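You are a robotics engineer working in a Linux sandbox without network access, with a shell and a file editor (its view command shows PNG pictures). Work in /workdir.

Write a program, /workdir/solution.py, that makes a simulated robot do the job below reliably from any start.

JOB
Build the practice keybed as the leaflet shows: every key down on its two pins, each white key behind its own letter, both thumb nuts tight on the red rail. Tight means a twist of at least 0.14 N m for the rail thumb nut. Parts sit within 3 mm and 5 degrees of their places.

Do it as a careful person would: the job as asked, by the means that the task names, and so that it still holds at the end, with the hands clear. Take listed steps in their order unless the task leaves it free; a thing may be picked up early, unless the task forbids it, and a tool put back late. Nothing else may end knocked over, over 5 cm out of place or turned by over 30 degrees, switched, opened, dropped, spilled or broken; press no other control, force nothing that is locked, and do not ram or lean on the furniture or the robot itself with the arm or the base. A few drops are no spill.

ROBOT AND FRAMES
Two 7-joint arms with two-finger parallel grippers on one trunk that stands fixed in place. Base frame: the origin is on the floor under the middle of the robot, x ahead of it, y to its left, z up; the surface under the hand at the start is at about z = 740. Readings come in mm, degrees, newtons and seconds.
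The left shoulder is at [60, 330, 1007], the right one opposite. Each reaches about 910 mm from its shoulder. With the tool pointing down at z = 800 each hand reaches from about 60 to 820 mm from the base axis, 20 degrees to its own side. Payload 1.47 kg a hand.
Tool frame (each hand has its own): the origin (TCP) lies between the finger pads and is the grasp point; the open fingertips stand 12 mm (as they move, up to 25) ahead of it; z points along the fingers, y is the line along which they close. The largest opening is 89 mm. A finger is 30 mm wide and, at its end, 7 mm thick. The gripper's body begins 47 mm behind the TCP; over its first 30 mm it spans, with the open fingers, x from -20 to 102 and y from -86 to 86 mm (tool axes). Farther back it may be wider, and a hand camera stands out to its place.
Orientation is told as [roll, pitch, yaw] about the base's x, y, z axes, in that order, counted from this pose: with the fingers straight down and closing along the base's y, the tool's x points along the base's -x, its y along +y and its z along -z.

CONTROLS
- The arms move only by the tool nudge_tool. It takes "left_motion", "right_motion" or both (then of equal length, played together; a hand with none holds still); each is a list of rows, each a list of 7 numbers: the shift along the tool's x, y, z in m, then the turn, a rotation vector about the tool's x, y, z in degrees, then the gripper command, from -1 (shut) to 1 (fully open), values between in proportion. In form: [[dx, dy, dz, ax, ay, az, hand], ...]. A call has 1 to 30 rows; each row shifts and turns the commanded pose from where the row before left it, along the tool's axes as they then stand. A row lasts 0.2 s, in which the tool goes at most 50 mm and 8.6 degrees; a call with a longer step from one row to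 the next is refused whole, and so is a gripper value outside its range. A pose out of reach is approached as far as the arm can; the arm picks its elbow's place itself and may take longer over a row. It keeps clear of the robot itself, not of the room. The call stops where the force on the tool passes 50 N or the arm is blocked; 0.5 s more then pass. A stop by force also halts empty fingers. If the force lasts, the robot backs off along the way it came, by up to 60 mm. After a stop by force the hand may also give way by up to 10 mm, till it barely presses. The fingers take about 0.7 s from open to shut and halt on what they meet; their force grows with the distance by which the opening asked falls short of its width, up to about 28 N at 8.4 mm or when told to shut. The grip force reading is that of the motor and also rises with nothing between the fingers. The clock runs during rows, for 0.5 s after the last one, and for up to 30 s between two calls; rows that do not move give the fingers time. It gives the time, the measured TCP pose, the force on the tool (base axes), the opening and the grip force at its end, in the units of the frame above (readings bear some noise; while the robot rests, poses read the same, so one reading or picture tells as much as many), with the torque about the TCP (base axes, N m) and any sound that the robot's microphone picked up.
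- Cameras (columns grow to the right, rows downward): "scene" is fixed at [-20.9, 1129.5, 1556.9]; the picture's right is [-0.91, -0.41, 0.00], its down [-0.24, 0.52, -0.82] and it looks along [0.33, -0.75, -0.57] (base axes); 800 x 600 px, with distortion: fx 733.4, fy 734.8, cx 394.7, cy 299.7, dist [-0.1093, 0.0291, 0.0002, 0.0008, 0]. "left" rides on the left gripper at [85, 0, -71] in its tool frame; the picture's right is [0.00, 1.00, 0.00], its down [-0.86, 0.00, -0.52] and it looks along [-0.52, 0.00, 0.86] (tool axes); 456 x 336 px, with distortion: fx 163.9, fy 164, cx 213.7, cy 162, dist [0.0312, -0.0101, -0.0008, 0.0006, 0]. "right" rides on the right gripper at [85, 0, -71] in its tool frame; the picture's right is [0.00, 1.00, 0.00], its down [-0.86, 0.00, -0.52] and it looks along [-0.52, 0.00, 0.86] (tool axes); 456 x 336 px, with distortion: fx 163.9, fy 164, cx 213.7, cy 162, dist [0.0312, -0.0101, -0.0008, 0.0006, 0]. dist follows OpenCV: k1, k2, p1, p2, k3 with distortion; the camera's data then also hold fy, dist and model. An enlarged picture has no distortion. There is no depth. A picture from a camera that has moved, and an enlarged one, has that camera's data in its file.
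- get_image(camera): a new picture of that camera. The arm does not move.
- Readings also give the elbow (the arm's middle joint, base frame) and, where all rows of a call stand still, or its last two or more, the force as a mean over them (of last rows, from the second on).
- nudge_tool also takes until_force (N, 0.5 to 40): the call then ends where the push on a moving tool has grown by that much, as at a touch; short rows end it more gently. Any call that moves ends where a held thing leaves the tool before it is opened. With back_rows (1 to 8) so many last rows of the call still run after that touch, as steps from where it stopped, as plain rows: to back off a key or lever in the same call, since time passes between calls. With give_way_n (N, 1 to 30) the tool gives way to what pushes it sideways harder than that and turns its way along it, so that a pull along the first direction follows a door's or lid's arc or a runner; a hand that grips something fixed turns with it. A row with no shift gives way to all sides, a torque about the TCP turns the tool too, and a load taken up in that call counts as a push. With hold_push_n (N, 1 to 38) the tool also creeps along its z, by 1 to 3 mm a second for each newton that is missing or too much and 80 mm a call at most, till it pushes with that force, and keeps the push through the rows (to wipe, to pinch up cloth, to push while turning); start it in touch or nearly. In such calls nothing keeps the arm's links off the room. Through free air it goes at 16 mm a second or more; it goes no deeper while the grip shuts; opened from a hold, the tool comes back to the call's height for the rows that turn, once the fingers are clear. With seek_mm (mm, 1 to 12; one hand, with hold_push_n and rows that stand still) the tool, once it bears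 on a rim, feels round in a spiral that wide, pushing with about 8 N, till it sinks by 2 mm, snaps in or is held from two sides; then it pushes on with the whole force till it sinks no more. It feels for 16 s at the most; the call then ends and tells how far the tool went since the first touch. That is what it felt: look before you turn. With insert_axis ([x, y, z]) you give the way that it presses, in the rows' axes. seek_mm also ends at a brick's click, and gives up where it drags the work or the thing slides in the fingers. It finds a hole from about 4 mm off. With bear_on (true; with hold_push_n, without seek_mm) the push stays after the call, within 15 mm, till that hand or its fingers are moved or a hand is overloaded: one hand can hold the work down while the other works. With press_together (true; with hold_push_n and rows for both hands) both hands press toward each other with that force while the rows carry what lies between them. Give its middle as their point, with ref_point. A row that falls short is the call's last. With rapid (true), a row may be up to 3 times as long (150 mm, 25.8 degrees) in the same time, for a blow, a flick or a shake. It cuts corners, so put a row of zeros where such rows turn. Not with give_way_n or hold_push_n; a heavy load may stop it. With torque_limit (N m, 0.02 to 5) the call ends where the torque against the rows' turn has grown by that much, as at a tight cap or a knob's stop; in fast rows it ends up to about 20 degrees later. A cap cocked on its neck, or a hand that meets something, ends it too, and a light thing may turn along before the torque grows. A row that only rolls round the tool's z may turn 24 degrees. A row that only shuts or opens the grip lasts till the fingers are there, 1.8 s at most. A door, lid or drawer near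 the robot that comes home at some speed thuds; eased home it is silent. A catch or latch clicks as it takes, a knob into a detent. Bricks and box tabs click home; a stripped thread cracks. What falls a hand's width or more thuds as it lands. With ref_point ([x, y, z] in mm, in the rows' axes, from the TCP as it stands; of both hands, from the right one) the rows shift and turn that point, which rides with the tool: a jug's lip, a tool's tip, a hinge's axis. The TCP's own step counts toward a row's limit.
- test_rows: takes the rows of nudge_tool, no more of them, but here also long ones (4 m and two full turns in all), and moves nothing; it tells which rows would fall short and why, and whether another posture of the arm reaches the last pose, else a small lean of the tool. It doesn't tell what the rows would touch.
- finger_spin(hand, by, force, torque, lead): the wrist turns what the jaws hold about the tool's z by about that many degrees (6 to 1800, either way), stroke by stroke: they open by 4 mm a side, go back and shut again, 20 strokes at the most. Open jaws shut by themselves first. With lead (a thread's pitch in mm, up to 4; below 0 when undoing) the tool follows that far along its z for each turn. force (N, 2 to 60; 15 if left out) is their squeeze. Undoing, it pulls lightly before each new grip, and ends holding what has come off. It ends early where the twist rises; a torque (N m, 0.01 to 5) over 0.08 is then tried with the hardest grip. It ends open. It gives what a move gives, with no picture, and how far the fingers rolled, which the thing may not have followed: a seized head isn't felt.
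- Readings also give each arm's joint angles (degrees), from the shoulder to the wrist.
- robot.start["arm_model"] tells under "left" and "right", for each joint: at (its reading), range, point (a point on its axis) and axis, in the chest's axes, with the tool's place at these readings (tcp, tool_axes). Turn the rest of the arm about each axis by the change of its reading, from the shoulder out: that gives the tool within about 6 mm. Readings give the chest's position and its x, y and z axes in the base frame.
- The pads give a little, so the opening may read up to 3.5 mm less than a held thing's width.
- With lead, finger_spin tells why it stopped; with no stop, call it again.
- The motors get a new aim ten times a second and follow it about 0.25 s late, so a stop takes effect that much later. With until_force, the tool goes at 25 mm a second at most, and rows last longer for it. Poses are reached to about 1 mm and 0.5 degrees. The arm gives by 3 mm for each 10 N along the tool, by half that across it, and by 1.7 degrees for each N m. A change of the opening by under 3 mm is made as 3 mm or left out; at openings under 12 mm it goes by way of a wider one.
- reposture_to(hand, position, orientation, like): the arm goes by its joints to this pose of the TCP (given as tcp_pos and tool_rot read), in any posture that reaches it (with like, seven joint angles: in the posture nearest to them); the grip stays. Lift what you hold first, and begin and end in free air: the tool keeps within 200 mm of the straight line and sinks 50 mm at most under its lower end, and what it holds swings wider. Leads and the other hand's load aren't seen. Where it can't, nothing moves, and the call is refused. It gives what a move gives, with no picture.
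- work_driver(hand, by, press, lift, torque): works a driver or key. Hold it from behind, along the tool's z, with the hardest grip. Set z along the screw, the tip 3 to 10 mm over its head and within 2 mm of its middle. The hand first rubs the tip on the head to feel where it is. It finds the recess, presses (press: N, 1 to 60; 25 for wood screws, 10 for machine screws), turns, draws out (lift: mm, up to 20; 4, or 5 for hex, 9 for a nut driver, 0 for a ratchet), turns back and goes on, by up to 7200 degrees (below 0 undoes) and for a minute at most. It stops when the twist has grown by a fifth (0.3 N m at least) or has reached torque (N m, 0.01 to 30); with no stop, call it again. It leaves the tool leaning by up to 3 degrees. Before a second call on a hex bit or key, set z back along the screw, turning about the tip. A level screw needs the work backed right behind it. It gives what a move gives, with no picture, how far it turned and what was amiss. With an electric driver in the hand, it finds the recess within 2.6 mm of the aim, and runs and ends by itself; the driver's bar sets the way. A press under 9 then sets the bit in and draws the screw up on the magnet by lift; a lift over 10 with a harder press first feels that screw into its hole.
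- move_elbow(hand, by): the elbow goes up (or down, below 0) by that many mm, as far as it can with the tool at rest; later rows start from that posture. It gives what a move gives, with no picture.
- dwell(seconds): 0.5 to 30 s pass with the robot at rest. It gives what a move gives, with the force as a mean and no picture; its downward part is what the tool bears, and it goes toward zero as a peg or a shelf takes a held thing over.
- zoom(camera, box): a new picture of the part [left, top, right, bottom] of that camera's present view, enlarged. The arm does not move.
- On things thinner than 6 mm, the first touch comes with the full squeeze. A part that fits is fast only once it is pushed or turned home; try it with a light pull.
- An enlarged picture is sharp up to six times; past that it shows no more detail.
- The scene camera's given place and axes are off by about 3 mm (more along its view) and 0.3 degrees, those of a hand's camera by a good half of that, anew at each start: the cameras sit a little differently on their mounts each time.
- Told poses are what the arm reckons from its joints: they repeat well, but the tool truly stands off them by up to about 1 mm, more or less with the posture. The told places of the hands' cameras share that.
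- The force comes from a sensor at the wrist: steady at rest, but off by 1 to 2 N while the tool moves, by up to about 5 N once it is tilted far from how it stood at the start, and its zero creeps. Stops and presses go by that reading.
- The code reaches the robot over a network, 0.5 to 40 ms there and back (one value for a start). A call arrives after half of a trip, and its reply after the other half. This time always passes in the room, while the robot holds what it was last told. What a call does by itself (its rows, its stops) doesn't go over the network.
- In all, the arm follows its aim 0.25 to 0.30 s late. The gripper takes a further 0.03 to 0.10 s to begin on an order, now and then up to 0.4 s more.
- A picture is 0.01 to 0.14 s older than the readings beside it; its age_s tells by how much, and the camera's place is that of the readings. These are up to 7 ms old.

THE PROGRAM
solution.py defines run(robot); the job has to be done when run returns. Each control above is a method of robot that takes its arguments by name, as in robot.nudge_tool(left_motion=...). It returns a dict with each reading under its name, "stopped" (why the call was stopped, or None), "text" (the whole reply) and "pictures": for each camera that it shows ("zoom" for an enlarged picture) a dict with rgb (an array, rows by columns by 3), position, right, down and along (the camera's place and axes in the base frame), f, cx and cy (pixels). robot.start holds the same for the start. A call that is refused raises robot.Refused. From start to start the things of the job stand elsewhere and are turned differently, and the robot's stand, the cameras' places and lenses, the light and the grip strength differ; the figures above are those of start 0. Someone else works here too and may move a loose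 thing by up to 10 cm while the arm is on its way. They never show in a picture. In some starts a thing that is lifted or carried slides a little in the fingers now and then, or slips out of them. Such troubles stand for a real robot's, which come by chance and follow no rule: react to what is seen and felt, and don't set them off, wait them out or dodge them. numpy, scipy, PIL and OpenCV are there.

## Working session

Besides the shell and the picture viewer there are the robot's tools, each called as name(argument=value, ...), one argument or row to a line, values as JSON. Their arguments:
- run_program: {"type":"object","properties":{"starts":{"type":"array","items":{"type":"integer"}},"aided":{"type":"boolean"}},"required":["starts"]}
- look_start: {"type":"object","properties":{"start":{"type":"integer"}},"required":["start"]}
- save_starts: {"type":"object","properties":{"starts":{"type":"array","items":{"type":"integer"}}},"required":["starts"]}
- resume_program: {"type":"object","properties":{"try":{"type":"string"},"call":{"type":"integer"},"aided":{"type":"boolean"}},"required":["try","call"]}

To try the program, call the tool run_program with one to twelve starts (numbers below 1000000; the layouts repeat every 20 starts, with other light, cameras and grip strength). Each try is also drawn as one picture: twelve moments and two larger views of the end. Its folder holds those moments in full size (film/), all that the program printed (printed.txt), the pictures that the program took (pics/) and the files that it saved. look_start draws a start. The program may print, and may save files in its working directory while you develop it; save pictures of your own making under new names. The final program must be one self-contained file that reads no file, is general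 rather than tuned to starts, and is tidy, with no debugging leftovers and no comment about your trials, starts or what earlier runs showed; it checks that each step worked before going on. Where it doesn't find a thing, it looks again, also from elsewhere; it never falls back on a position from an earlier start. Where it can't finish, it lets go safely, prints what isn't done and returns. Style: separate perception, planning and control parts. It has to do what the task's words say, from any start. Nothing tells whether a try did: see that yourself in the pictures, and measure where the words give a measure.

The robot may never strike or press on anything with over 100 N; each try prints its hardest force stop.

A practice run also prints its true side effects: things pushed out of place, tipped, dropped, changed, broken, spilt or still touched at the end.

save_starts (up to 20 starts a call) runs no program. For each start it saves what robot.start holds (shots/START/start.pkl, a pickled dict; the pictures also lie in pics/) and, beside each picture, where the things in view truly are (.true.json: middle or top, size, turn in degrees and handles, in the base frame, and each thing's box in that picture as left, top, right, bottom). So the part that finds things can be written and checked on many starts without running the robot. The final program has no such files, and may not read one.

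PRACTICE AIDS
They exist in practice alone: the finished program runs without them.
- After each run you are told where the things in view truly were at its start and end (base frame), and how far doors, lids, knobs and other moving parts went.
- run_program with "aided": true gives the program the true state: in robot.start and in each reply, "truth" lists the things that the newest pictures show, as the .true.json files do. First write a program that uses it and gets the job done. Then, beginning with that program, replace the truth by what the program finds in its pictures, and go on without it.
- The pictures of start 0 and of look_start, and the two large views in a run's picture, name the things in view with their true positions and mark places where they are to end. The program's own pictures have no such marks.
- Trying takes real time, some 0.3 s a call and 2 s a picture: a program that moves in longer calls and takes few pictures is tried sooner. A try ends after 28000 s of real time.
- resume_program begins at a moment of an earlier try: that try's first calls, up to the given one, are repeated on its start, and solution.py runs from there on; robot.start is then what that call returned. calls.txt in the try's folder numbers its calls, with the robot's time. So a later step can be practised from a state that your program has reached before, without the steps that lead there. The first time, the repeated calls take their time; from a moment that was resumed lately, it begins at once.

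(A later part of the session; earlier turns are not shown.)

```bash
cd /workdir && cat src/60_job.py; cat dev/debug.py dev/lib.py
```

```text
# ======================================================================================
# The job
# ======================================================================================

WIDE_VIEW = (-0.8, -1.0, 0.8, 0.3), 1.8
PICK_VIEW = (-0.75, -0.75, 0.75, 0.36), 1.85
SEAT_VIEW = (-0.7, -0.95, 0.7, 0.55), 2.0
SEATED, NEAR_SEAT = 2.5, 14.0
NUT_TORQUE = 0.22


class Builder:
    """Carries out the leaflet's steps in their order, and checks each."""

    ATTEMPTS = 8

    def __init__(self, robot):
        self.robot = robot
        self.hands = {side: Hand(robot, side) for side in SIDES}
        self.active = self.hands["left"]
        self.scene = Scene()
        self.planner = Planner(self.scene)

    # ---- Getting about ----

    def other(self, hand):
        return next(other for other in self.hands.values() if other is not hand)

    def route(self, hand, goal):
        return self.planner.route(hand.side, hand.place, goal, hand.body, hand.yaw)

    def park(self, hand):
        if distance(hand.place, parking(hand.side)) > 20:
            self.follow(hand, self.route(hand, parking(hand.side)))

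    def follow(self, hand, path):
        if path is None:
            raise Mishap("there is no way past the leaflet")
        hand.move(*path)

    def travel(self, hand, goal):
        self.park(self.other(hand))
        self.active = hand
        self.follow(hand, self.route(hand, goal))

    def nearest_hand(self, place):
        return self.hands[min(SIDES, key=lambda side: from_shoulder(side, place)[0])]

    # ---- Looking ----

    def look_from(self, station):
        hand = self.nearest_hand(station)
        self.travel(hand, aimed(hand.side, station))
        return hand.view(*WIDE_VIEW)

    def prepare(self):
        for hand in self.hands.values():
            hand.take_working_posture()
            hand.set_fingers(FULL_OPENING)
            for _ in range(3):
                if hand.camera.calibrate(hand.place):
                    break
                hand.move(shifted(hand.place, x=-25, z=15))

    def search_frame(self):
        for station in stations(self.scene):
            view = self.look_from(at_height(station, self.scene.level + 330))
            if self.scene.find_frame(view, self.active.burden):
                return
        raise Mishap("the frame is not to be seen")

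    def survey(self):
        self.search_frame()
        views = []
        for station in stations(self.scene)[:3]:
            views.append(self.look_from(station))
            if len(views) == 1:
                self.scene.find_frame(views[0])
            self.scene.find_parts(views[-1], KINDS)
        self.scene.find_leaflet(views)
        self.scene.note_spots()

    def look_over(self, station):
        """Brings what is known of the loose parts up to date, as far as the station shows them."""
        view = self.look_from(station)
        self.scene.review(view)
        self.scene.find_parts(view, self.scene.missing())
        self.scene.find_parts(view, self.scene.missing(), anyhow=True)

    def search(self, kind):
        """Looks from one station after another while a part of that kind is missing."""
        for station in stations(self.scene):
            if kind not in self.scene.missing():
                break
            self.look_over(station)
        if not self.scene.items(kind):
            raise Mishap(f"the {kind.name} is not to be seen")

    # ---- Taking and laying down ----

    def feasible(self, pick, step):
        """Whether there is room for the pick and the arm reaches all of its way."""
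        if not self.planner.set_opening(pick):
            return False
        hand, body = self.hands[pick.side], hand_solid(pick.opening)
        path, onward = self.route(hand, pick.grip), []
        if pick.seat is not None:
            target = self.scene.frame @ pick.seat @ pick.hold.place
            onward = self.planner.route(pick.side, pick.grip, target, body + pick.load.solid)
        if path is None or onward is None:
            return False
        self.park(self.other(hand))
        return hand.can_follow(path + [pick.grip @ pose(yaw=turn) for turn in (-3, 3)] + onward)

    def choose_pick(self, step):
        places = {side: hand.place for side, hand in self.hands.items()}
        picks = self.planner.direct_picks(step, places)[:8]
        for pick in chain(picks, self.planner.relay_picks(step.kind)[:12]):
            if self.feasible(pick, step):
                return pick
        self.scene.loose = [item for item in self.scene.loose if item.kind is not step.kind]
        raise Mishap(f"no hand gets at the {step.kind.name}")

    def take(self, pick):
        hand, item = self.hands[pick.side], pick.item
        hand.asked = pick.opening
        self.travel(hand, shifted(pick.grip, z=LOOK_GAP + item.kind.depth))
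        expected = item.place
        if not self.scene.refresh(hand.view(*PICK_VIEW), item):
            raise Mishap(f"the {item.kind.name} is no longer where it was")
        if displacement(item.kind, expected, item.place) > 20:
            raise Mishap(f"the {item.kind.name} has shifted")
        self.scene.loose.remove(item)
        self.close_in(hand, pick)
        hand.back_off(20)

    def close_in(self, hand, pick):
        hand.move(pick.grip @ pose(z=pick.item.kind.depth + 12))
        if hand.probe(pick.grip, stride=4) > 2.5:
            raise Mishap(f"the fingers met something at the {pick.item.kind.name}")
        hand.grasp(pick.load)

    def set_down(self, hand, step):
        """Lays the held part on a free spot of the mat."""
        load = hand.load
        self.park(self.other(hand))
        for place in self.planner.set_downs(hand.side, load, step)[:8]:
            goal = place @ inverse(load.place)
            path = self.route(hand, shifted(goal, z=30))
            if path and hand.can_follow(path + [goal]):
                hand.move(*path)
                if hand.probe(shifted(goal, z=-4)) < 12:
                    self.scene.loose.append(Item(load.kind, place, 1.0))
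                    hand.release(play=12)
                    hand.back_off(20)
                    return
        raise Mishap(f"there is no free spot for the {load.kind.name}")

    def hand_over(self, giver):
        """Passes a part that lay on its side to the other hand, which holds it a quarter turned."""
        taker, load = self.other(giver), giver.load
        hold = handover(giver.side, load)
        self.travel(giver, pose(370, 0, self.scene.level + 150, roll=-45 * SIDES[giver.side]))
        pick = Pick(taker.side, Item(load.kind, giver.place @ load.place, 1.0), hold)
        taker.asked = hold.width + 24
        ready = pick.grip @ pose(z=LOOK_GAP + load.kind.depth)
        taker.move(ready @ pose(z=70), ready)
        cover = hand_solid(giver.opening).placed(giver.place)
        seen = fit([taker.view(*PICK_VIEW)], load.kind.shape, pick.item.place, (3, 3, 3, 1, 2, 2), cover)
        if seen.quality > LIKELY:
            pick.item.place = seen.place
        self.close_in(taker, pick)
        giver.release(play=20)
        giver.back_off(70)
        return taker

    # ---- Fitting ----

    def line_up(self, hand, step, seat):
        """Brings the held part just above its pins, by views that show both."""
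        load = hand.load
        for _ in range(6):
            view = hand.view(*SEAT_VIEW)
            held = find_held(view, load.kind, hand.place, hand.place @ load.place)
            if held.quality < LIKELY:
                raise Mishap(f"the {load.kind.name} does not sit well in the fingers")
            load.place = inverse(hand.place) @ held.place
            if not self.scene.find_frame(view, hand.burden):
                self.search_frame()
                raise Mishap("the frame is no longer where it was")
            hover = self.planner.hover(step, seat)
            if displacement(load.kind, held.place, hover) > 20:
                hand.move(at_height(hover @ inverse(load.place), hand.place[2, 3]))
            hand.move(hover @ inverse(load.place))
            if displacement(load.kind, held.place, hover) < 1.2:
                return

    def lower(self, hand, step, seat):
        """Lowers the held part over its pins, and lets go of it there."""
        goal = self.planner.hover(step, seat) @ inverse(hand.load.place)
        self.travel(hand, self.planner.raised(goal, hand.body))
        for offset in (0, 0, -1.2, 1.2):
            self.line_up(hand, step, pose(x=offset) @ seat)
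            hover = hand.place
            left = hand.probe(shifted(hover, z=-(HOVER_GAP + step.lead - step.drop + 1)))
            if left < step.slack:
                return
            hand.move(hover, stride=7)
        raise Mishap(f"the {step.name} does not go over its pins")

    def look_at_seat(self, hand, step):
        """The part on the step's seat as the hand sees it, or None if there is none."""
        view = hand.view(*SEAT_VIEW)
        self.scene.find_frame(view, step.kind.shape.solid.placed(self.scene.seat(step)))
        seen = self.scene.find_seated(view, step)
        return seen if seen.trust > LIKELY else None

    def press(self, hand, item):
        """Presses gently on the middle of a part with the shut fingers."""
        start = hand.place
        top = levelled(item.place @ pose(z=item.kind.points[:, 2].max())) @ pose(z=FINGERTIP)
        top = top @ pose(yaw=heading(start) - heading(top))
        hand.asked = 0.0
        hand.move(at_height(top, start[2, 3]), shifted(top, z=8))
        hand.probe(shifted(top, z=-15))
        hand.move(at_height(top, start[2, 3]), start)

    def is_seated(self, hand, step):
        """Whether the part is down on its seat; if it is only near it, it counts as loose."""
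        seen = self.look_at_seat(hand, step)
        if seen and step.kind is not NUT and SEATED < self.scene.miss(step, seen) < NEAR_SEAT:
            self.press(hand, seen)
            seen = self.look_at_seat(hand, step)
        if seen and self.scene.miss(step, seen) > SEATED:
            self.scene.loose.append(seen)
        return seen is not None and self.scene.miss(step, seen) <= SEATED

    def withdraw(self, hand, step):
        hand.back_off(15 + LOOK_GAP)
        if not self.is_seated(hand, step):
            raise Mishap(f"the {step.name} is not down on its seat")

    def fit_part(self, hand, step, seat):
        self.lower(hand, step, seat)
        hand.release()
        self.withdraw(hand, step)

    def screw_on(self, hand, step, seat):
        """Sets the nut on its stud and spins it down until it is tight."""
        self.lower(hand, step, seat)
        load, start, turns = hand.load, hand.place, 0.0
        for _ in range(3):
            rolled, tight = hand.spin(1800, torque=NUT_TORQUE)
            turns += rolled / 360
            if tight:
                break
            hand.move(at_height(hand.place, start[2, 3] - THREAD_LENGTH + 2))
        if tight and turns * THREAD_PITCH < THREAD_LENGTH / 2:
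            hand.spin(-360 * (turns + 1))
            hand.grasp(load)
            raise Mishap(f"the {step.name} binds on its thread")
        self.withdraw(hand, step)
        if not tight:
            raise Mishap(f"the {step.name} does not tighten")

    def advance(self, step):
        """Takes a part of the step's kind, and fits it or lays it where it can be fitted from."""
        self.search(step.kind)
        pick = self.choose_pick(step)
        hand = self.hands[pick.side]
        self.take(pick)
        if pick.seat is None:
            self.set_down(self.hand_over(hand) if pick.item.roll else hand, step)
        else:
            (self.screw_on if step.kind is NUT else self.fit_part)(hand, step, pick.seat)
            self.scene.built.append(step)

    # ---- Putting things right ----

    def recover(self, step):
        """Empties the hands after a mishap, and looks where it happened."""
        place = self.active.place
        for hand in self.hands.values():
            if hand.load:
                self.set_down(hand, step)
        self.look_over(pose(place[0, 3] - 30, place[1, 3], self.scene.level + 230))
        for item in self.scene.items(step.kind):
            if step.kind is not NUT and self.scene.miss(step, item) < NEAR_SEAT:
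                self.scene.loose.remove(item)
                return self.revisit(step)

    def revisit(self, step):
        """Counts the step as done if its part has come to lie on its seat after all."""
        above = self.scene.seat(step) @ step.kind.hold().place @ pose(z=15 + LOOK_GAP)
        hand = self.hands[min(SIDES, key=lambda side: strain(side, above))]
        self.travel(hand, above)
        if self.is_seated(hand, step):
            self.scene.built.append(step)

    def carry_out(self, step):
        troubled = False
        for _ in range(self.ATTEMPTS):
            try:
                if troubled:
                    self.recover(step)
                troubled = False
                if step not in self.scene.built:
                    self.advance(step)
            except Mishap as mishap:
                print(f"{step.name}: {mishap}")
                troubled = True
            if step in self.scene.built:
                return
        raise Mishap(f"the {step.name} could not be fitted")

    def build(self):
        self.prepare()
        self.survey()
        for step in STEPS[len(self.scene.built):]:
            self.carry_out(step)

    def let_go(self, hand):
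        """Lays the held part on the mat or, failing that, on whatever is under it."""
        try:
            self.set_down(hand, STEPS[len(self.scene.built)])
        except Mishap:
            if hand.load:
                hand.probe(at_height(hand.place, self.scene.level))
                hand.release()

    def finish(self):
        """Leaves both hands empty and clear of the work."""
        for hand in sorted(self.hands.values(), key=lambda hand: hand is not self.active):
            try:
                if hand.load:
                    self.let_go(hand)
                self.park(hand)
            except (Mishap, self.robot.Refused) as trouble:
                print(f"The {hand.side} hand is not parked: {trouble}")


def run(robot):
    builder = Builder(robot)
    try:
        builder.build()
    except (Mishap, robot.Refused) as trouble:
        print(f"Stopped: {trouble}")
    builder.finish()
    undone = [step.name for step in STEPS if step not in builder.scene.built]
    print("Not done: " + ", ".join(undone) if undone else "The keybed is built.")


# ---------------- development only ----------------
import time as _time, pickle as _pickle, os as _os, traceback as _tb
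np.set_printoptions(suppress=True, linewidth=170, precision=2)
_LOG = open('log.txt', 'w'); _S = {'t': 0, 'n': 0, 'truth': None}
def _log(*a): print('%6.1f' % _S['t'], *a, file=_LOG, flush=True)
def _p(m): return '(%.1f %.1f %.1f | %.1f %.1f %.1f)' % (*m[:3, 3], *Rotation.from_matrix(m[:3, :3]).as_euler('xyz', degrees=True))
def _wrap(owner, name, after=None, before=None):
    old = owner[name] if isinstance(owner, dict) else getattr(owner, name)
    def new(*a, **k):
        if before: before(*a, **k)
        r = old(*a, **k)
        if after: after(r, *a, **k)
        return r
    owner.__setitem__(name, new) if isinstance(owner, dict) else setattr(owner, name, new)
class _Spy:
    def __init__(s, r): s._r = r; s.start = r.start; s.Refused = r.Refused; s.calls = 0
    def __getattr__(s, n):
        f = getattr(s._r, n)
        def g(**k):
            t = _time.time(); r = f(**k); s.calls += 1; c = _S.setdefault('T', {}).setdefault(n, [0, 0]); c[0] += 1; c[1] += round(_time.time() - t, 2)
            if 'time' in r: _S['t'] = r['time']
            if r.get('truth'): _S['truth'] = r['truth']
            extra = [l for l in r['text'].split('\n') if not l.startswith(('left_', 'right_', 'time', 'chest', 'truth', 'left joints', 'right joints'))]
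            if n != 'zoom' and extra and extra != ['every row is in reach'] and 'changed by as much' not in extra[0]: _log('  #%d' % s.calls, n, str(extra)[:420])
            _S['calls'] = s.calls; _S['last'] = r
            return r
        return g
def _saveview(v, cam, *a):
    _S['n'] += 1; v.n = _S['n']; _os.makedirs('v', exist_ok=True)
    cv2.imwrite('v/%03d.png' % v.n, np.dstack([v.rgb[..., ::-1], v.valid * 255]).round().astype(np.uint8))
    _pickle.dump(dict(eye=v.eye, axes=v.axes, focal=v.focal, centre=v.centre, own=(v.own_hand.poses, v.own_hand.halves), cast=cam.cast), open('v/%03d.pkl' % v.n, 'wb'))
_wrap(Camera, 'view', _saveview)
_wrap(Camera, 'calibrate', lambda r, c, h: _log('calib', c.side, r, c.offset))
_wrap(Scene, 'find_frame', lambda r, s, v, *a: _log(' v%d frame' % v.n, r, _p(s.frame) if r else '', 'q%.2f s%.2f' % _S['fit']))
_wrap(Scene, 'find_leaflet', lambda r, s, v: _log('leaflet', _p(inverse(s.frame) @ s.leaflet.poses[0]), 'q%.2f s%.2f' % _S['fit']))
def _fp(r, s, v, kinds, anyhow=False):
    if kinds: _log(' v%d parts' % v.n, anyhow, '; '.join('%s %.2f %s' % (i.kind.name, i.trust, _p(i.place)) for i in s.loose if i.kind in kinds and (len(kinds) < 5 or i.trust < .8)), 'missing', [k.name for k in s.missing()])
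_wrap(Scene, 'find_parts', _fp)
_wrap(Scene, 'refresh', lambda r, s, v, i: _log(' v%d item' % v.n, r, '%.2f' % i.trust, _p(i.place), 'from', _S['was']), lambda s, v, i: _S.update(was=_p(i.place)))
_wrap(Scene, 'find_seated', lambda r, s, v, st: _log(' v%d seated' % v.n, '%.2f' % r.trust, _p(inverse(s.frame @ st.seat) @ r.place), 'd%.1f' % displacement(st.kind, r.place, s.frame @ st.seat)))
_wrap(globals(), 'fit', lambda r, *a, **k: _S.update(fit=(r.quality, r.shown)))
_wrap(globals(), 'find_held', lambda r, v, k, h, e: _log(' v%d held' % v.n, '%.2f' % r.quality, _p(r.place), 'diff', _p(inverse(e) @ r.place)))
_wrap(Hand, 'probe', lambda r, h, g, *a, **k: _log(' probe left %.1f' % r, _p(h.place), _S['last'][h.side + '_contact_force'], '#%d' % _S['calls']))
_wrap(Hand, 'grasp', lambda r, h, l: _log(' grasp %.1f of %.1f' % (h.opening, l.width), _S['last'][h.side + '_contact_force'], '#%d' % _S['calls']))
_wrap(Builder, 'advance', None, lambda b, st: _log('== %s  (call %d, real %.0f)' % (st.name, _S['calls'], _time.time() - _S['t0'])))
_wrap(Builder, 'choose_pick', lambda r, b, st: _log(' pick', r.side, 'direct' if r.seat is not None else 'RELAY', _p(r.grip), 'open %.0f' % r.opening))
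_wrap(Mishap, '__init__', lambda r, m, *a: _log('MISHAP', *a, '#%d' % _S.get('calls', 0)))
_run = run
def run(robot):
    _S['t0'] = _time.time(); spy = _Spy(robot)
    if DONE:
        _wrap(Builder, 'prepare', lambda r, b: b.scene.built.extend(STEPS[:DONE]))
    if STOP < len(STEPS): del STEPS[STOP:]
    _run(spy)
    _log('end, real %.0f' % (_time.time() - _S['t0']), {k: (n, round(t)) for k, (n, t) in _S['T'].items()})
import pickle,glob,sys,time,os
for f in sorted(glob.glob('/workdir/src/[1-6]*.py')): exec(compile(open(f).read(),f,'exec'))
from PIL import Image
np.set_printoptions(suppress=True,linewidth=170,precision=2)
FLIP=np.diag([-1.,1,-1])
def old_view(m):
    p,R,w=m['tool']; H=np.eye(4); H[:3,:3]=R@FLIP; H[:3,3]=p
    return View(m['rgb'],m['valid'],m['position'],np.array([m['right'],m['down'],m['along']]),m['f'],np.array([m['cx'],m['cy']]),hand_solid(w).placed(H),colour_cast(m['rgb']))
def draw(view,items,s=2,cover=Solid(),label=''):
    im=cv2.resize(view.rgb.astype(np.uint8),None,fx=s,fy=s,interpolation=cv2.INTER_CUBIC)
    for it in items:
        shape,place,txt=it[:3]; cov=it[3] if len(it)>3 else cover
        m=shape.placed(place).marks; P=m[:,0]
        ok=((m[:,2]*unit(view.eye-P)).sum(1)>.12)&view.shows(P)
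        ok[ok]=~(view.own_hand+cov+shape.solid.placed(place)).hides(view.eye,P[ok]+.1*m[ok,2]) if ok.any() else False
        for u,v in view.project(P[ok]): cv2.circle(im,(int((u+.5)*s),int((v+.5)*s)),1 if s>1.6 else 0,(0,255,0),-1)
        u,v=np.clip(view.project(place[:3,3]),0,1e4); cv2.putText(im,txt,(int(u*s)+8,int(v*s)),0,.45,(255,0,255),1,cv2.LINE_AA)
    cv2.putText(im,label,(4,14),0,.5,(255,255,0),1,cv2.LINE_AA)
    return im
def sheet(ims,cols,out):
    h=max(i.shape[0] for i in ims); w=max(i.shape[1] for i in ims)
    ims=[np.pad(i,((0,h-i.shape[0]),(0,w-i.shape[1]),(0,0))) for i in ims]
    while len(ims)%cols: ims.append(ims[0]*0)
    Image.fromarray(np.vstack([np.hstack(ims[i:i+cols]) for i in range(0,len(ims),cols)])).save(out)
def load_view(run,n):
    im=cv2.imread('/workdir/runs/%s/v/%03d.png'%(run,n),cv2.IMREAD_UNCHANGED); m=pickle.load(open('/workdir/runs/%s/v/%03d.pkl'%(run,n),'rb'))
    v=View(im[...,2::-1],im[...,3]>0,m['eye'],m['axes'],m['focal'],m['centre'],Solid(*m['own']),m['cast']); v.valid=(im[...,3]>0).astype(np.uint8); return v
def P(s):
    a=[float(x) for x in s.strip('()').replace('|','').split()]; return pose(*a[:3],a[5],a[4],a[3])
def S(m): return '(%.1f %.1f %.1f | %.1f %.1f %.1f)' % (*m[:3, 3], *Rotation.from_matrix(m[:3, :3]).as_euler('xyz', degrees=True))
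def crop(view,im,pts,s,pad=20):
    u=view.project(pts); a=np.maximum(0,(u.min(0)-pad)*s).astype(int); b=((u.max(0)+pad)*s).astype(int); return im[a[1]:b[1],a[0]:b[0]]
```

```bash
cd /workdir && ls runs; cut -c1-220 runs/014_start5/log.txt | head -230
```

```text
002_start0
003_start0
004_start0
005_start0
006_start0
006_start105
006_start126
006_start147
006_start168
006_start189
006_start21
006_start210
006_start231
006_start42
006_start63
006_start84
007_start0
008_start0
008_start168
008_start189
008_start21
008_start210
008_start231
008_start42
008_start84
009_start0
010_start0
010_start21
011_start21
012_start21
013_start21
014_start4
014_start5
   0.8 calib left True [0.05 0.1  1.82]
   1.8 calib right True [0.46 0.69 3.02]
   6.2  v3 frame True (485.7 124.3 751.6 | -0.1 0.0 -2.0) q0.75 s1.00
   9.5  v4 frame True (485.7 124.3 751.6 | -0.1 -0.0 -2.0) q0.82 s1.00
   9.5  v4 parts False  missing ['low C key', 'D key', 'B key', 'high C key', 'sharp', 'cheek block', 'thumb nut']
  20.4  v5 parts False cheek block 0.56 (635.1 538.4 754.6 | 11.8 -1.5 -9.3) missing ['D key', 'high C key', 'sharp', 'cheek block', 'thumb nut']
  32.3  v6 parts False cheek block 0.56 (635.1 538.4 754.6 | 11.8 -1.5 -9.3) missing ['cheek block']
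  32.3 leaflet (213.1 0.1 126.1 | 0.1 27.4 0.2) q0.92 s0.33
  32.3 == low C key  (call 26, real 71)
  42.7  pick left direct (401.6 361.2 785.6 | -0.0 0.0 -6.0) open 31
  45.3  v7 item True 1.00 (391.3 358.2 751.5 | -0.0 0.1 -6.0) from (391.2 357.6 751.6 | -0.0 0.0 -6.0)
  48.7  probe left 0.0 (402.2 361.9 786.4 | -0.0 0.2 -6.0) [-0.4, -0.3, -0.2] #32
  49.8  grasp 12.9 of 12.9 [-0.2, -0.3, -0.3] #33
  53.9  v8 held 0.37 (496.6 205.2 826.7 | -0.1 -11.2 -1.7) diff (-2.7 -0.4 -7.1 | 0.0 -10.9 0.2)
  53.9 MISHAP the low C key does not sit well in the fingers #37
  59.6   #40 nudge_tool ['stopped in row 9 (left hand): the held thing left the tool; the commanded pose is now the measured one']
  59.6 MISHAP the part slipped out of the fingers #40
  61.8  v9 item True 0.85 (389.2 302.0 751.6 | -0.0 0.0 -2.0) from (389.1 301.5 751.6 | 0.1 0.0 -2.0)
  61.8  v9 item True 0.91 (394.8 469.5 751.6 | 0.0 0.0 -0.9) from (394.9 469.5 751.6 | 0.0 0.0 -1.0)
  61.8  v9 item True 0.83 (392.9 413.7 751.6 | 0.0 -0.0 0.2) from (393.3 413.5 751.6 | 0.0 0.0 0.0)
  61.8  v9 parts False low C key 0.97 (389.8 360.8 751.5 | -0.0 0.0 -4.8); cheek block 0.97 (544.4 -219.5 751.7 | -0.0 0.0 177.5); cheek block 0.56 (635.1 538.4 754.6 | 11.8 -1.5 -9.3) missing ['cheek block']
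  61.8  v9 parts True cheek block 0.97 (544.4 -219.5 751.7 | -0.0 0.0 177.5); cheek block 0.56 (635.1 538.4 754.6 | 11.8 -1.5 -9.3) missing ['cheek block']
  61.8 == low C key  (call 45, real 121)
  61.8  pick left direct (400.1 364.6 785.5 | -0.0 0.0 -4.8) open 31
  71.1  v10 item True 0.99 (390.0 361.3 751.6 | -0.0 0.0 -4.8) from (389.8 360.8 751.5 | -0.0 0.0 -4.8)
  74.4  probe left 0.0 (401.0 364.7 785.1 | 0.0 0.1 -4.8) [0.3, 0.0, 0.0] #50
  75.4  grasp 12.9 of 12.9 [0.4, -0.4, -0.1] #51
  79.5  v11 held 0.94 (497.9 205.9 834.5 | 0.1 -0.0 -2.0) diff (-0.8 0.3 0.6 | 0.0 -0.0 0.0)
  79.5  v11 frame True (485.6 124.6 751.7 | -0.0 -0.0 -2.0) q0.97 s0.59
  82.3  v12 held 0.94 (499.3 206.2 804.5 | -0.4 0.3 -2.0) diff (0.4 0.0 0.4 | 0.0 -0.0 -0.0)
  82.3  v12 frame True (485.7 124.7 752.1 | -0.0 -0.1 -2.0) q0.97 s0.52
  87.2  probe left 0.0 (509.8 210.4 809.2 | -0.1 -0.3 -2.1) [0.5, 0.6, 0.9] #61
  89.7  v13 frame True (485.7 125.0 751.9 | -0.0 -0.0 -1.9) q0.99 s0.56
  89.7  v13 seated 0.97 (0.2 -0.5 -0.3 | 0.0 0.1 -0.1) d0.8
  89.7 == D key  (call 65, real 166)
  89.7   #66 test_rows ['left hand would fall short: row 2, 3, 4, 5, 6, 7 (row 2: joint 1 at its end (1 is at the shoulder); short by 99.0 mm and 0.0 degrees; another posture of the arm reaches the last pose)']
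  93.7  pick right direct (381.6 -213.3 785.7 | -0.0 0.0 -1.1) open 31
  96.7  v14 item True 0.93 (371.4 -213.2 752.2 | -0.0 -0.0 -1.1) from (371.6 -213.1 751.7 | -0.0 0.0 -1.1)
 100.0  probe left 0.0 (381.6 -214.1 786.3 | 0.1 0.0 -1.1) [0.0, -0.1, 0.1] #72
 101.2  grasp 12.9 of 12.9 [0.0, 0.0, 0.0] #73
 107.1  v15 held 0.86 (496.8 184.2 831.5 | -0.1 -2.1 -1.7) diff (-0.2 -0.0 -1.5 | -0.0 -1.9 0.0)
 107.1  v15 frame True (486.1 124.9 752.6 | 0.3 -0.2 -2.0) q0.99 s0.77
 110.3  v16 held 0.89 (497.7 182.3 805.5 | -0.1 -0.3 -2.1) diff (-0.1 -0.0 0.2 | 0.0 -0.0 -0.0)
 110.3  v16 frame True (486.1 124.9 752.5 | 0.3 -0.2 -2.1) q0.99 s0.74
 112.0  v17 held 0.91 (498.7 183.4 806.2 | 0.6 -0.1 -2.1) diff (-0.2 -0.1 0.1 | 0.0 0.0 -0.0)
 112.0  v17 frame True (486.1 124.8 752.5 | 0.3 -0.2 -2.1) q0.99 s0.73
 116.9  probe left 0.0 (510.3 182.6 811.8 | -0.1 1.8 -2.1) [0.0, -0.3, 2.8] #86
 119.8  v18 frame True (486.0 124.9 752.4 | 0.0 -0.0 -2.1) q0.99 s0.77
 119.8  v18 seated 0.95 (0.2 -0.3 0.5 | 0.0 0.0 -0.1) d0.6
 119.8 == E key  (call 90, real 225)
 124.6  pick left direct (387.2 -50.8 785.8 | 0.0 -0.0 -5.0) open 31
 128.6  v19 item True 0.98 (377.0 -45.6 751.8 | 0.0 0.1 -5.0) from (377.7 -45.2 751.8 | 0.0 -0.0 -5.0)
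 132.0  probe left 0.0 (387.0 -52.0 786.0 | 0.4 -0.1 -4.6) [0.3, -0.1, -0.4] #96
 132.9  grasp 12.9 of 12.9 [0.2, -0.3, -0.3] #97
 137.3  v20 held 0.87 (498.5 158.9 834.5 | -0.2 0.1 -2.3) diff (-0.1 0.1 0.2 | -0.0 0.0 -0.0)
 137.3  v20 frame True (485.9 124.3 752.1 | -0.1 0.0 -2.0) q0.92 s0.90
 140.4  v21 held 0.90 (498.2 160.1 805.0 | 0.1 -0.0 -1.8) diff (0.1 -0.2 -0.0 | -0.0 0.0 0.0)
 140.4  v21 frame True (485.9 124.5 752.1 | -0.1 0.1 -2.1) q0.97 s0.86
 145.3  probe left 0.0 (507.5 154.1 809.9 | -0.3 0.0 -1.9) [0.5, 0.1, 2.6] #107
 147.8  v22 frame True (485.8 124.7 752.2 | -0.2 0.2 -2.1) q0.98 s0.89
 147.8  v22 seated 0.97 (-0.2 -0.3 -0.2 | -0.0 -0.0 0.2) d0.7
 147.8 == F key  (call 111, real 272)
 147.8  pick left direct (558.6 -102.1 787.7 | 0.0 -0.0 2.0) open 30
 151.4  v23 item True 1.00 (548.0 -107.6 751.6 | -0.0 0.1 2.0) from (548.8 -107.5 751.7 | 0.0 -0.0 2.0)
 154.6  probe left 0.0 (557.9 -101.7 787.0 | 0.3 0.1 2.0) [0.3, -0.2, -0.5] #116
 155.5  grasp 12.2 of 12.2 [0.2, -0.3, 0.0] #117
 159.9  v24 held 0.88 (496.7 136.9 834.7 | -0.3 0.4 -1.8) diff (0.0 0.5 0.4 | -0.0 0.1 0.2)
 159.9  v24 frame True (485.7 124.7 751.8 | -0.2 0.1 -2.0) q0.95 s0.95
 162.8  v25 held 0.91 (497.4 136.4 805.3 | -0.2 -0.3 -2.4) diff (-0.1 0.1 0.1 | -0.0 0.0 -0.1)
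 162.8  v25 frame True (485.7 124.7 752.2 | -0.2 0.2 -2.1) q0.92 s0.89
 167.6  probe left 1.8 (506.5 140.2 819.1 | 0.2 0.0 -2.0) [-0.2, -0.1, 0.4] #127
 170.1  v26 frame True (485.5 124.5 751.8 | -0.2 0.1 -2.0) q0.94 s0.94
 170.1  v26 seated 0.87 (0.1 -0.3 -0.1 | 0.0 0.0 0.0) d0.4
 170.1 == G key  (call 131, real 322)
 170.1  pick left direct (399.2 303.4 785.6 | -0.0 0.0 -2.0) open 30
 173.5  v27 item True 0.97 (389.4 302.4 751.6 | -0.0 0.1 -2.0) from (389.2 302.0 751.6 | -0.0 0.0 -2.0)
 176.8  probe left 0.0 (399.7 303.6 785.8 | 0.0 0.0 -2.0) [0.3, -0.2, -0.4] #136
 177.9  grasp 12.2 of 12.2 [0.4, -0.1, -0.6] #137
 182.2  v28 held 0.88 (495.6 112.6 833.1 | -0.2 0.5 -2.0) diff (-0.3 0.4 -0.1 | -0.0 0.1 -0.0)
 182.2  v28 frame True (485.9 124.7 751.6 | -0.1 0.1 -2.0) q0.91 s0.93
 185.3  v29 held 0.87 (495.8 112.1 804.7 | -0.2 0.5 -2.0) diff (-0.0 -0.2 -0.0 | -0.0 0.0 0.0)
 185.3  v29 frame True (485.6 124.6 751.7 | -0.1 0.1 -2.0) q0.89 s0.82
 191.0  probe left 0.0 (506.3 113.5 809.7 | -0.0 -0.1 -2.0) [0.5, 0.3, 1.3] #147
 193.5  v30 frame True (485.8 124.7 751.7 | -0.2 0.2 -2.0) q0.92 s0.91
 193.5  v30 seated 0.84 (0.2 -0.3 -0.1 | 0.0 -0.0 0.0) d0.4
 193.5 == A key  (call 151, real 369)
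 193.5  pick left direct (573.2 348.6 785.6 | 0.0 -0.0 -6.0) open 30
 197.6  v31 item True 1.01 (564.1 352.0 751.6 | -0.0 0.1 -6.0) from (563.4 351.3 751.6 | 0.0 -0.0 -6.0)
 201.0  probe left 0.0 (574.1 349.6 785.0 | 0.1 -0.3 -6.0) [-0.1, -0.1, -0.4] #156
 201.9  grasp 12.2 of 12.2 [-0.2, -0.1, -0.2] #157
 206.3  v32 held 0.89 (495.1 89.3 834.8 | -0.1 0.4 -2.1) diff (-0.3 0.5 0.6 | -0.0 0.1 0.1)
 206.3  v32 frame True (485.6 124.8 751.8 | -0.0 0.1 -2.0) q0.94 s0.82
 209.4  v33 held 0.94 (494.9 89.3 805.4 | -0.1 0.3 -2.1) diff (-0.1 0.1 0.1 | -0.0 0.1 -0.0)
 209.4  v33 frame True (485.6 124.9 751.7 | 0.0 0.2 -2.0) q0.94 s0.69
 214.5  probe left 1.4 (505.5 86.8 809.0 | 0.3 -0.1 -2.2) [0.2, -0.5, 0.0] #167
 217.0  v34 frame True (485.7 125.1 751.8 | -0.2 0.1 -2.0) q0.92 s0.77
 217.0  v34 seated 0.94 (0.3 0.1 0.0 | -0.0 -0.0 -0.1) d0.4
 217.0 == B key  (call 171, real 413)
 217.0  pick left direct (404.7 464.3 785.5 | 0.0 0.0 -0.9) open 30
 222.0  v35 item True 1.01 (395.2 470.4 751.7 | -0.0 0.0 -1.0) from (394.8 469.5 751.6 | 0.0 0.0 -0.9)
 225.3  probe left 0.0 (405.4 465.0 786.2 | -0.1 -0.3 -1.0) [0.0, -0.2, -0.3] #176
 226.5  grasp 12.2 of 12.2 [0.2, -0.3, -0.4] #177
 231.6  v36 held 0.95 (495.6 67.1 835.9 | -0.3 0.4 -1.7) diff (-0.1 0.2 0.9 | 0.0 0.1 0.0)
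 231.6  v36 frame True (485.7 124.7 751.8 | -0.2 0.2 -2.0) q0.92 s0.68
 234.6  v37 held 0.93 (494.2 65.5 804.9 | 0.1 0.0 -2.1) diff (-0.3 -0.0 -0.0 | 0.0 0.1 0.0)
 234.6  v37 frame True (485.7 124.8 751.8 | -0.2 0.3 -2.0) q0.93 s0.58
 239.9  probe left 0.0 (505.1 60.3 808.9 | -0.4 0.0 -2.2) [-0.4, -0.4, 0.5] #187
 242.4  v38 frame True (485.3 124.9 751.6 | -0.2 0.2 -2.0) q0.92 s0.64
 242.4  v38 seated 0.94 (0.8 0.0 -0.1 | -0.0 -0.0 -0.1) d0.8
 242.4 == high C key  (call 191, real 465)
 242.4   #192 test_rows ['left hand would fall short: row 2, 3, 4, 5, 6 (row 2: joint 1 at its end (1 is at the shoulder); short by 42.0 mm and 0.0 degrees; another posture of the arm reaches the last pose)']
 247.0  pick right direct (383.6 -157.7 787.7 | 0.0 -0.0 -3.1) open 40
 250.2  v39 item True 0.97 (373.4 -157.3 752.1 | 0.0 -0.0 -3.0) from (373.6 -157.2 751.7 | 0.0 -0.0 -3.1)
 253.4  probe left 0.0 (383.1 -158.2 788.5 | -0.1 -0.4 -3.1) [-0.3, 0.1, 0.0] #198
 254.5  grasp 22.4 of 22.3 [-0.3, 0.1, 0.3] #199
 259.0  v40 held 0.92 (492.5 42.9 833.6 | -0.2 0.6 -1.9) diff (0.3 -0.1 -0.6 | 0.0 0.1 -0.0)
 259.0  v40 frame True (486.1 125.0 753.1 | -0.0 0.1 -2.1) q0.87 s0.62
 262.1  v41 held 0.93 (493.9 42.0 806.4 | 0.1 0.0 -2.4) diff (-0.3 -0.0 0.0 | 0.0 0.1 0.0)
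 262.1  v41 frame True (486.2 125.0 752.8 | -0.1 0.1 -2.1) q0.90 s0.52
 266.8  probe left 0.0 (503.0 42.3 820.1 | 0.0 -0.1 -1.9) [-1.0, -0.7, 1.1] #209
 269.2  v42 frame True (486.2 124.7 753.1 | -0.1 0.1 -2.1) q0.92 s0.61
 269.2  v42 seated 0.94 (-0.6 0.0 -0.4 | 0.0 0.0 0.0) d0.7
 269.2 == C sharp  (call 213, real 524)
 273.8  pick left direct (554.2 295.8 795.8 | 0.0 0.0 -1.0) open 29
 277.0  v43 item True 1.00 (561.5 296.2 752.3 | 0.0 0.1 -0.9) from (562.2 295.7 751.6 | 0.0 0.0 -1.0)
 280.3  probe left 0.0 (553.9 296.5 796.9 | 0.1 -0.1 -0.9) [0.1, -0.4, -0.5] #219
 281.5  grasp 12.2 of 11.4 [0.0, 0.0, -0.3] #220
 285.2  v44 held 0.68 (523.0 195.8 834.4 | -0.2 0.3 -1.9) diff (-0.3 0.1 -0.6 | -0.1 0.1 0.1)
 285.2  v44 frame True (485.6 124.6 751.7 | -0.2 0.1 -2.0) q0.90 s0.70
 288.5  v45 held 0.65 (522.6 196.7 804.1 | -0.3 0.3 -1.9) diff (0.2 -0.1 -0.2 | -0.1 0.0 0.1)
 288.5  v45 frame True (485.7 124.8 751.8 | -0.2 0.1 -2.0) q0.85 s0.61
 292.3  probe left 24.6 (515.2 196.4 843.8 | 0.1 -0.8 -2.0) [-0.4, 0.0, -0.1] #230
 293.4  v46 held 0.69 (523.9 197.1 803.7 | -0.3 -0.1 -2.5) diff (-0.1 0.2 0.1 | 0.0 -0.0 -0.1)
 293.4  v46 frame True (485.7 124.9 751.6 | -0.2 0.1 -2.1) q0.80 s0.60
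 295.4  v47 held 0.70 (523.2 196.0 805.1 | -0.1 0.3 -1.9) diff (0.0 -0.2 0.2 | 0.0 -0.0 0.1)
 295.4  v47 frame True (485.7 124.8 752.0 | -0.2 0.1 -2.0) q0.87 s0.61
 300.8  probe left 1.5 (514.8 196.5 821.2 | -0.1 -0.1 -2.0) [-0.1, -0.2, -0.2] #238
 303.3  v48 frame True (485.9 124.7 751.9 | -0.2 0.1 -2.0) q0.92 s0.66
 303.3  v48 seated 0.85 (0.1 -0.3 0.2 | 0.0 -0.0 0.4) d0.7
 303.3 == D sharp  (call 242, real 591)
 303.3  pick left direct (557.8 408.1 795.8 | 0.0 0.0 -3.1) open 29
 307.1  v49 item True 1.00 (566.2 408.1 751.9 | 0.0 0.0 -2.9) from (565.8 407.7 751.6 | 0.0 0.0 -3.1)
 310.4  probe left 0.0 (558.0 408.6 795.8 | 0.1 0.0 -3.0) [0.1, -0.4, -0.6] #247
 311.5  grasp 12.2 of 11.4 [0.1, -0.4, -0.5] #248
 315.9  v50 held 0.68 (521.2 168.1 833.5 | -0.3 -0.1 -2.1) diff (0.0 0.2 0.1 | 0.0 -0.0 0.1)
 315.9  v50 frame True (485.8 124.7 751.6 | -0.1 0.1 -2.0) q0.91 s0.87
 319.2  v51 held 0.60 (521.7 168.1 804.3 | -0.0 0.3 -1.6) diff (-0.1 0.2 0.2 | -0.0 -0.0 0.1)
 319.2  v51 frame True (485.7 124.9 751.9 | -0.2 0.1 -2.0) q0.91 s0.78
 324.8  probe left 0.0 (513.9 168.3 819.9 | -0.2 0.0 -2.2) [-0.6, 0.2, 2.2] #258
 327.3  v52 frame True (485.8 125.0 751.5 | -0.1 0.1 -2.0) q0.88 s0.84
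 327.3  v52 seated 0.83 (0.2 -0.1 0.2 | 0.0 -0.0 -0.4) d0.6
 327.3 == F sharp  (call 262, real 641)
 327.3  pick left direct (367.7 -101.5 795.9 | -0.0 0.0 -1.1) open 29
 331.4  v53 item True 0.77 (375.0 -101.6 751.7 | 0.1 -0.0 -2.0) from (375.7 -101.6 751.7 | -0.0 0.0 -1.1)
 335.0  probe left 0.0 (366.8 -101.4 796.2 | -0.0 -0.1 -2.0) [0.0, -0.2, -0.6] #267
 336.4  grasp 12.2 of 11.4 [-0.1, -0.1, -0.5] #268
 340.7  v54 held 0.69 (519.9 127.0 834.2 | 0.2 0.0 -1.9) diff (-0.1 0.3 -0.3 | -0.0 0.0 0.1)
 340.7  v54 frame True (485.8 124.7 751.5 | -0.1 0.2 -2.0) q0.93 s0.98
 344.1  v55 held 0.51 (519.6 126.6 803.8 | -0.3 0.3 -1.8) diff (-0.2 -0.3 -0.1 | -0.1 0.0 0.1)
 344.1 MISHAP the sharp does not sit well in the fingers #276
 350.8  probe left 6.7 (554.6 295.3 798.7 | 0.0 -0.1 -1.3) [-0.4, -0.1, 0.1] #279
 355.7  v56 item True 0.83 (522.6 -37.0 751.6 | 0.0 0.0 -170.3) from (523.0 -36.1 751.6 | 0.0 0.0 -170.0)
 355.7  v56 item True 0.82 (562.1 294.9 751.5 | 0.0 0.0 -1.1) from (562.2 295.7 751.5 | 0.0 0.0 -1.0)
 355.7  v56 parts False cheek block 0.97 (544.4 -219.5 751.7 | -0.0 0.0 177.5); cheek block 0.56 (635.1 538.4 754.6 | 11.8 -1.5 -9.3) missing ['cheek block']
 355.7  v56 parts True cheek block 0.97 (544.4 -219.5 751.7 | -0.0 0.0 177.5); cheek block 0.56 (635.1 538.4 754.6 | 11.8 -1.5 -9.3) missing ['cheek block']
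 355.7 == F sharp  (call 286, real 692)
 355.7  pick left direct (554.1 295.0 795.7 | 0.0 0.0 -1.1) open 29
 364.5  v57 item True 0.84 (562.2 295.3 751.8 | -0.0 -0.0 -1.3) from (562.1 294.9 751.5 | 0.0 0.0 -1.1)
 368.1  probe left 0.0 (554.6 295.2 796.0 | 0.0 0.0 -1.3) [-0.3, -0.2, -0.3] #291
 369.2  grasp 12.2 of 11.4 [-0.2, -0.5, -0.3] #292
 373.2  v58 held 0.74 (520.3 127.6 834.0 | -0.1 0.1 -1.9) diff (-0.3 0.8 -0.1 | -0.0 0.0 0.0)
 373.2  v58 frame True (485.8 125.0 751.5 | -0.1 0.2 -2.1) q0.92 s0.98
 376.8  v59 held 0.62 (520.1 127.0 804.6 | -0.1 0.1 -1.9) diff (0.1 -0.4 0.2 | -0.0 -0.0 0.0)
 376.8  v59 frame True (485.9 125.0 751.6 | -0.1 0.2 -2.1) q0.86 s0.93
 382.4  probe left 0.0 (512.9 126.7 820.1 | 0.0 0.0 -1.9) [-1.5, 1.2, 3.0] #302
 385.3  v60 frame True (485.7 125.0 751.5 | -0.1 0.2 -2.1) q0.91 s0.97
 385.3  v60 seated 0.63 (0.2 -0.7 0.3 | 0.1 -0.0 0.8) d1.5
 385.3 == G sharp  (call 306, real 740)
 385.3  pick left direct (384.9 413.7 795.8 | 0.0 -0.0 0.2) open 29
 389.4  v61 item True 0.99 (393.0 414.2 751.8 | 0.0 -0.0 0.1) from (392.9 413.7 751.6 | 0.0 -0.0 0.2)
 392.6  probe left 0.0 (385.3 414.7 796.0 | -0.3 -0.2 -0.2) [-0.2, -0.1, -0.4] #311
 393.8  grasp 12.2 of 11.4 [0.0, 0.0, -0.1] #312
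 398.5  v62 held 0.64 (519.6 101.4 831.7 | 0.3 0.0 -1.7) diff (-1.3 0.4 -0.1 | 0.0 0.0 -0.0)
 398.5  v62 frame True (485.6 124.8 751.5 | -0.1 0.2 -2.1) q0.90 s0.95
 401.8  v63 held 0.60 (519.4 99.9 804.5 | -0.1 0.3 -2.2) diff (0.1 0.2 0.3 | 0.0 0.0 -0.0)
 401.8  v63 frame True (485.8 124.9 751.6 | -0.1 0.2 -2.1) q0.88 s0.87
 407.1  probe left 0.0 (513.0 99.8 820.1 | -0.2 0.1 -2.2) [-0.1, -0.3, 1.8] #322
 409.9  v64 frame True (485.7 124.7 751.6 | -0.0 0.3 -2.0) q0.89 s0.92
 409.9  v64 seated 0.70 (0.3 -0.1 0.4 | 0.0 -0.1 -0.2) d0.6
 409.9 == A sharp  (call 326, real 786)
 414.1  pick right direct (530.5 -35.6 795.8 | 0.0 0.0 -170.3) open 29
 419.7  v65 item True 1.01 (520.0 -36.7 752.4 | -0.0 -0.0 -170.4) from (522.6 -37.0 751.6 | 0.0 0.0 -170.3)
 423.0  probe left 0.0 (528.1 -35.1 797.0 | -0.1 -0.1 -170.3) [-0.2, 0.1, -0.2] #332
 424.1  grasp 12.2 of 11.4 [-0.1, 0.3, -0.1] #333
 431.9  v66 held 0.57 (517.4 73.3 832.9 | 0.1 0.3 -2.5) diff (-1.0 -0.1 0.0 | 0.1 -0.0 -0.2)
 431.9  v66 frame True (486.3 124.7 752.9 | 0.1 0.0 -2.1) q0.92 s0.83
 435.3  v67 held 0.55 (519.7 72.7 806.3 | 0.4 -0.4 -2.1) diff (-0.2 0.5 0.0 | 0.1 0.0 -0.1)
 435.3  v67 frame True (486.5 125.0 752.7 | 0.1 0.0 -2.2) q0.86 s0.72
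 437.4  v68 held 0.55 (518.5 73.7 806.0 | 0.2 0.2 -2.0) diff (0.2 -0.2 0.1 | 0.0 0.0 0.1)
 437.4  v68 frame True (486.5 125.0 752.8 | 0.1 0.0 -2.1) q0.87 s0.73
 442.9  probe left 0.0 (511.7 73.2 820.9 | -0.3 -0.3 -2.3) [-1.1, -0.3, 2.4] #346
 445.4  v69 frame True (486.3 124.6 752.6 | -0.0 -0.0 -2.1) q0.88 s0.79
 445.4  v69 seated 0.81 (0.1 -0.6 0.3 | 0.1 -0.0 0.7) d1.2
 445.4 == left cheek block  (call 350, real 851)
 452.8  v70 item True 1.01 (336.3 129.6 752.1 | -0.0 0.0 88.1) from (336.3 129.3 751.7 | -0.0 -0.0 88.0)
 452.8  v70 parts False cheek block 0.97 (544.4 -219.5 751.7 | -0.0 0.0 177.5); cheek block 0.56 (635.1 538.4 754.6 | 11.8 -1.5 -9.3) missing ['cheek block']
 452.8  v70 parts True cheek block 0.97 (544.4 -219.5 751.7 | -0.0 0.0 177.5); cheek block 0.56 (635.1 538.4 754.6 | 11.8 -1.5 -9.3) missing ['cheek block']
 459.5  v71 parts False cheek block 0.97 (544.4 -219.5 751.7 | -0.0 0.0 177.5); cheek block 0.56 (635.1 538.4 754.6 | 11.8 -1.5 -9.3) missing ['cheek block']
 459.5  v71 parts True cheek block 0.97 (544.4 -219.5 751.7 | -0.0 0.0 177.5); cheek block 0.90 (652.7 518.2 755.0 | 83.4 -2.9 173.0) missing []
 468.1  pick right RELAY (534.4 -219.0 802.7 | 0.0 -0.0 -2.5) open 44
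 471.3  v72 item True 0.93 (544.8 -220.0 752.6 | 0.0 -0.0 177.9) from (544.4 -219.5 751.7 | -0.0 0.0 177.5)
 474.4  probe left 0.0 (535.7 -219.5 803.9 | -0.1 -0.3 -1.6) [-0.2, 0.0, -0.3] #367
 475.3  grasp 25.9 of 25.6 [0.0, -0.6, 0.3] #368
 483.6  probe left 8.8 (367.5 -43.5 808.4 | -0.1 0.2 -4.9) [-0.1, 0.2, -0.9] #372
 486.1 == left cheek block  (call 374, real 920)
 489.9  pick left direct (387.6 -46.1 803.6 | 0.0 0.0 -5.0) open 44
 493.7  v73 item True 0.91 (375.0 -44.2 752.0 | 0.0 -0.1 174.9) from (377.7 -45.2 752.6 | 0.0 0.0 175.0)
 496.8  probe left 0.0 (385.1 -44.5 803.4 | -0.1 -0.1 -5.0) [-0.2, -0.3, -0.1] #380
 497.7  grasp 25.9 of 25.6 [-0.2, -0.3, 0.4] #381
 502.3  v74 held 0.90 (501.2 233.0 834.2 | 0.1 -0.1 177.7) diff (0.3 -0.3 -0.7 | 0.0 -0.1 0.1)
 502.3  v74 frame True (485.7 124.9 752.2 | 0.1 0.1 -2.1) q0.89 s0.60
 504.2  v75 held 0.91 (499.9 232.8 829.9 | 0.1 -0.1 178.2) diff (-0.0 -0.2 0.0 | 0.0 -0.0 0.0)
 504.2  v75 frame True (485.7 125.0 752.4 | 0.0 0.1 -2.0) q0.87 s0.58
 512.0  probe left 0.0 (510.6 232.4 820.4 | 0.4 0.0 -2.3) [-1.0, -0.4, 1.6] #390
 514.5  v76 frame True (485.7 124.9 752.5 | -0.0 0.1 -2.1) q0.88 s0.54
 514.5  v76 seated 0.90 (-0.0 0.1 -0.0 | -0.0 0.1 -0.0) d0.1
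 514.5 == right cheek block  (call 394, real 977)
 514.5  pick left RELAY (620.2 535.8 788.4 | -6.6 -2.9 173.0) open 52
 521.5  v77 item True 0.92 (649.8 517.7 755.8 | 81.8 -3.3 173.1) from (652.7 518.2 755.0 | 83.4 -2.9 173.0)
 524.9  probe left 0.0 (618.1 534.1 790.2 | -8.2 -3.2 173.1) [-0.2, -0.1, -0.1] #399
```

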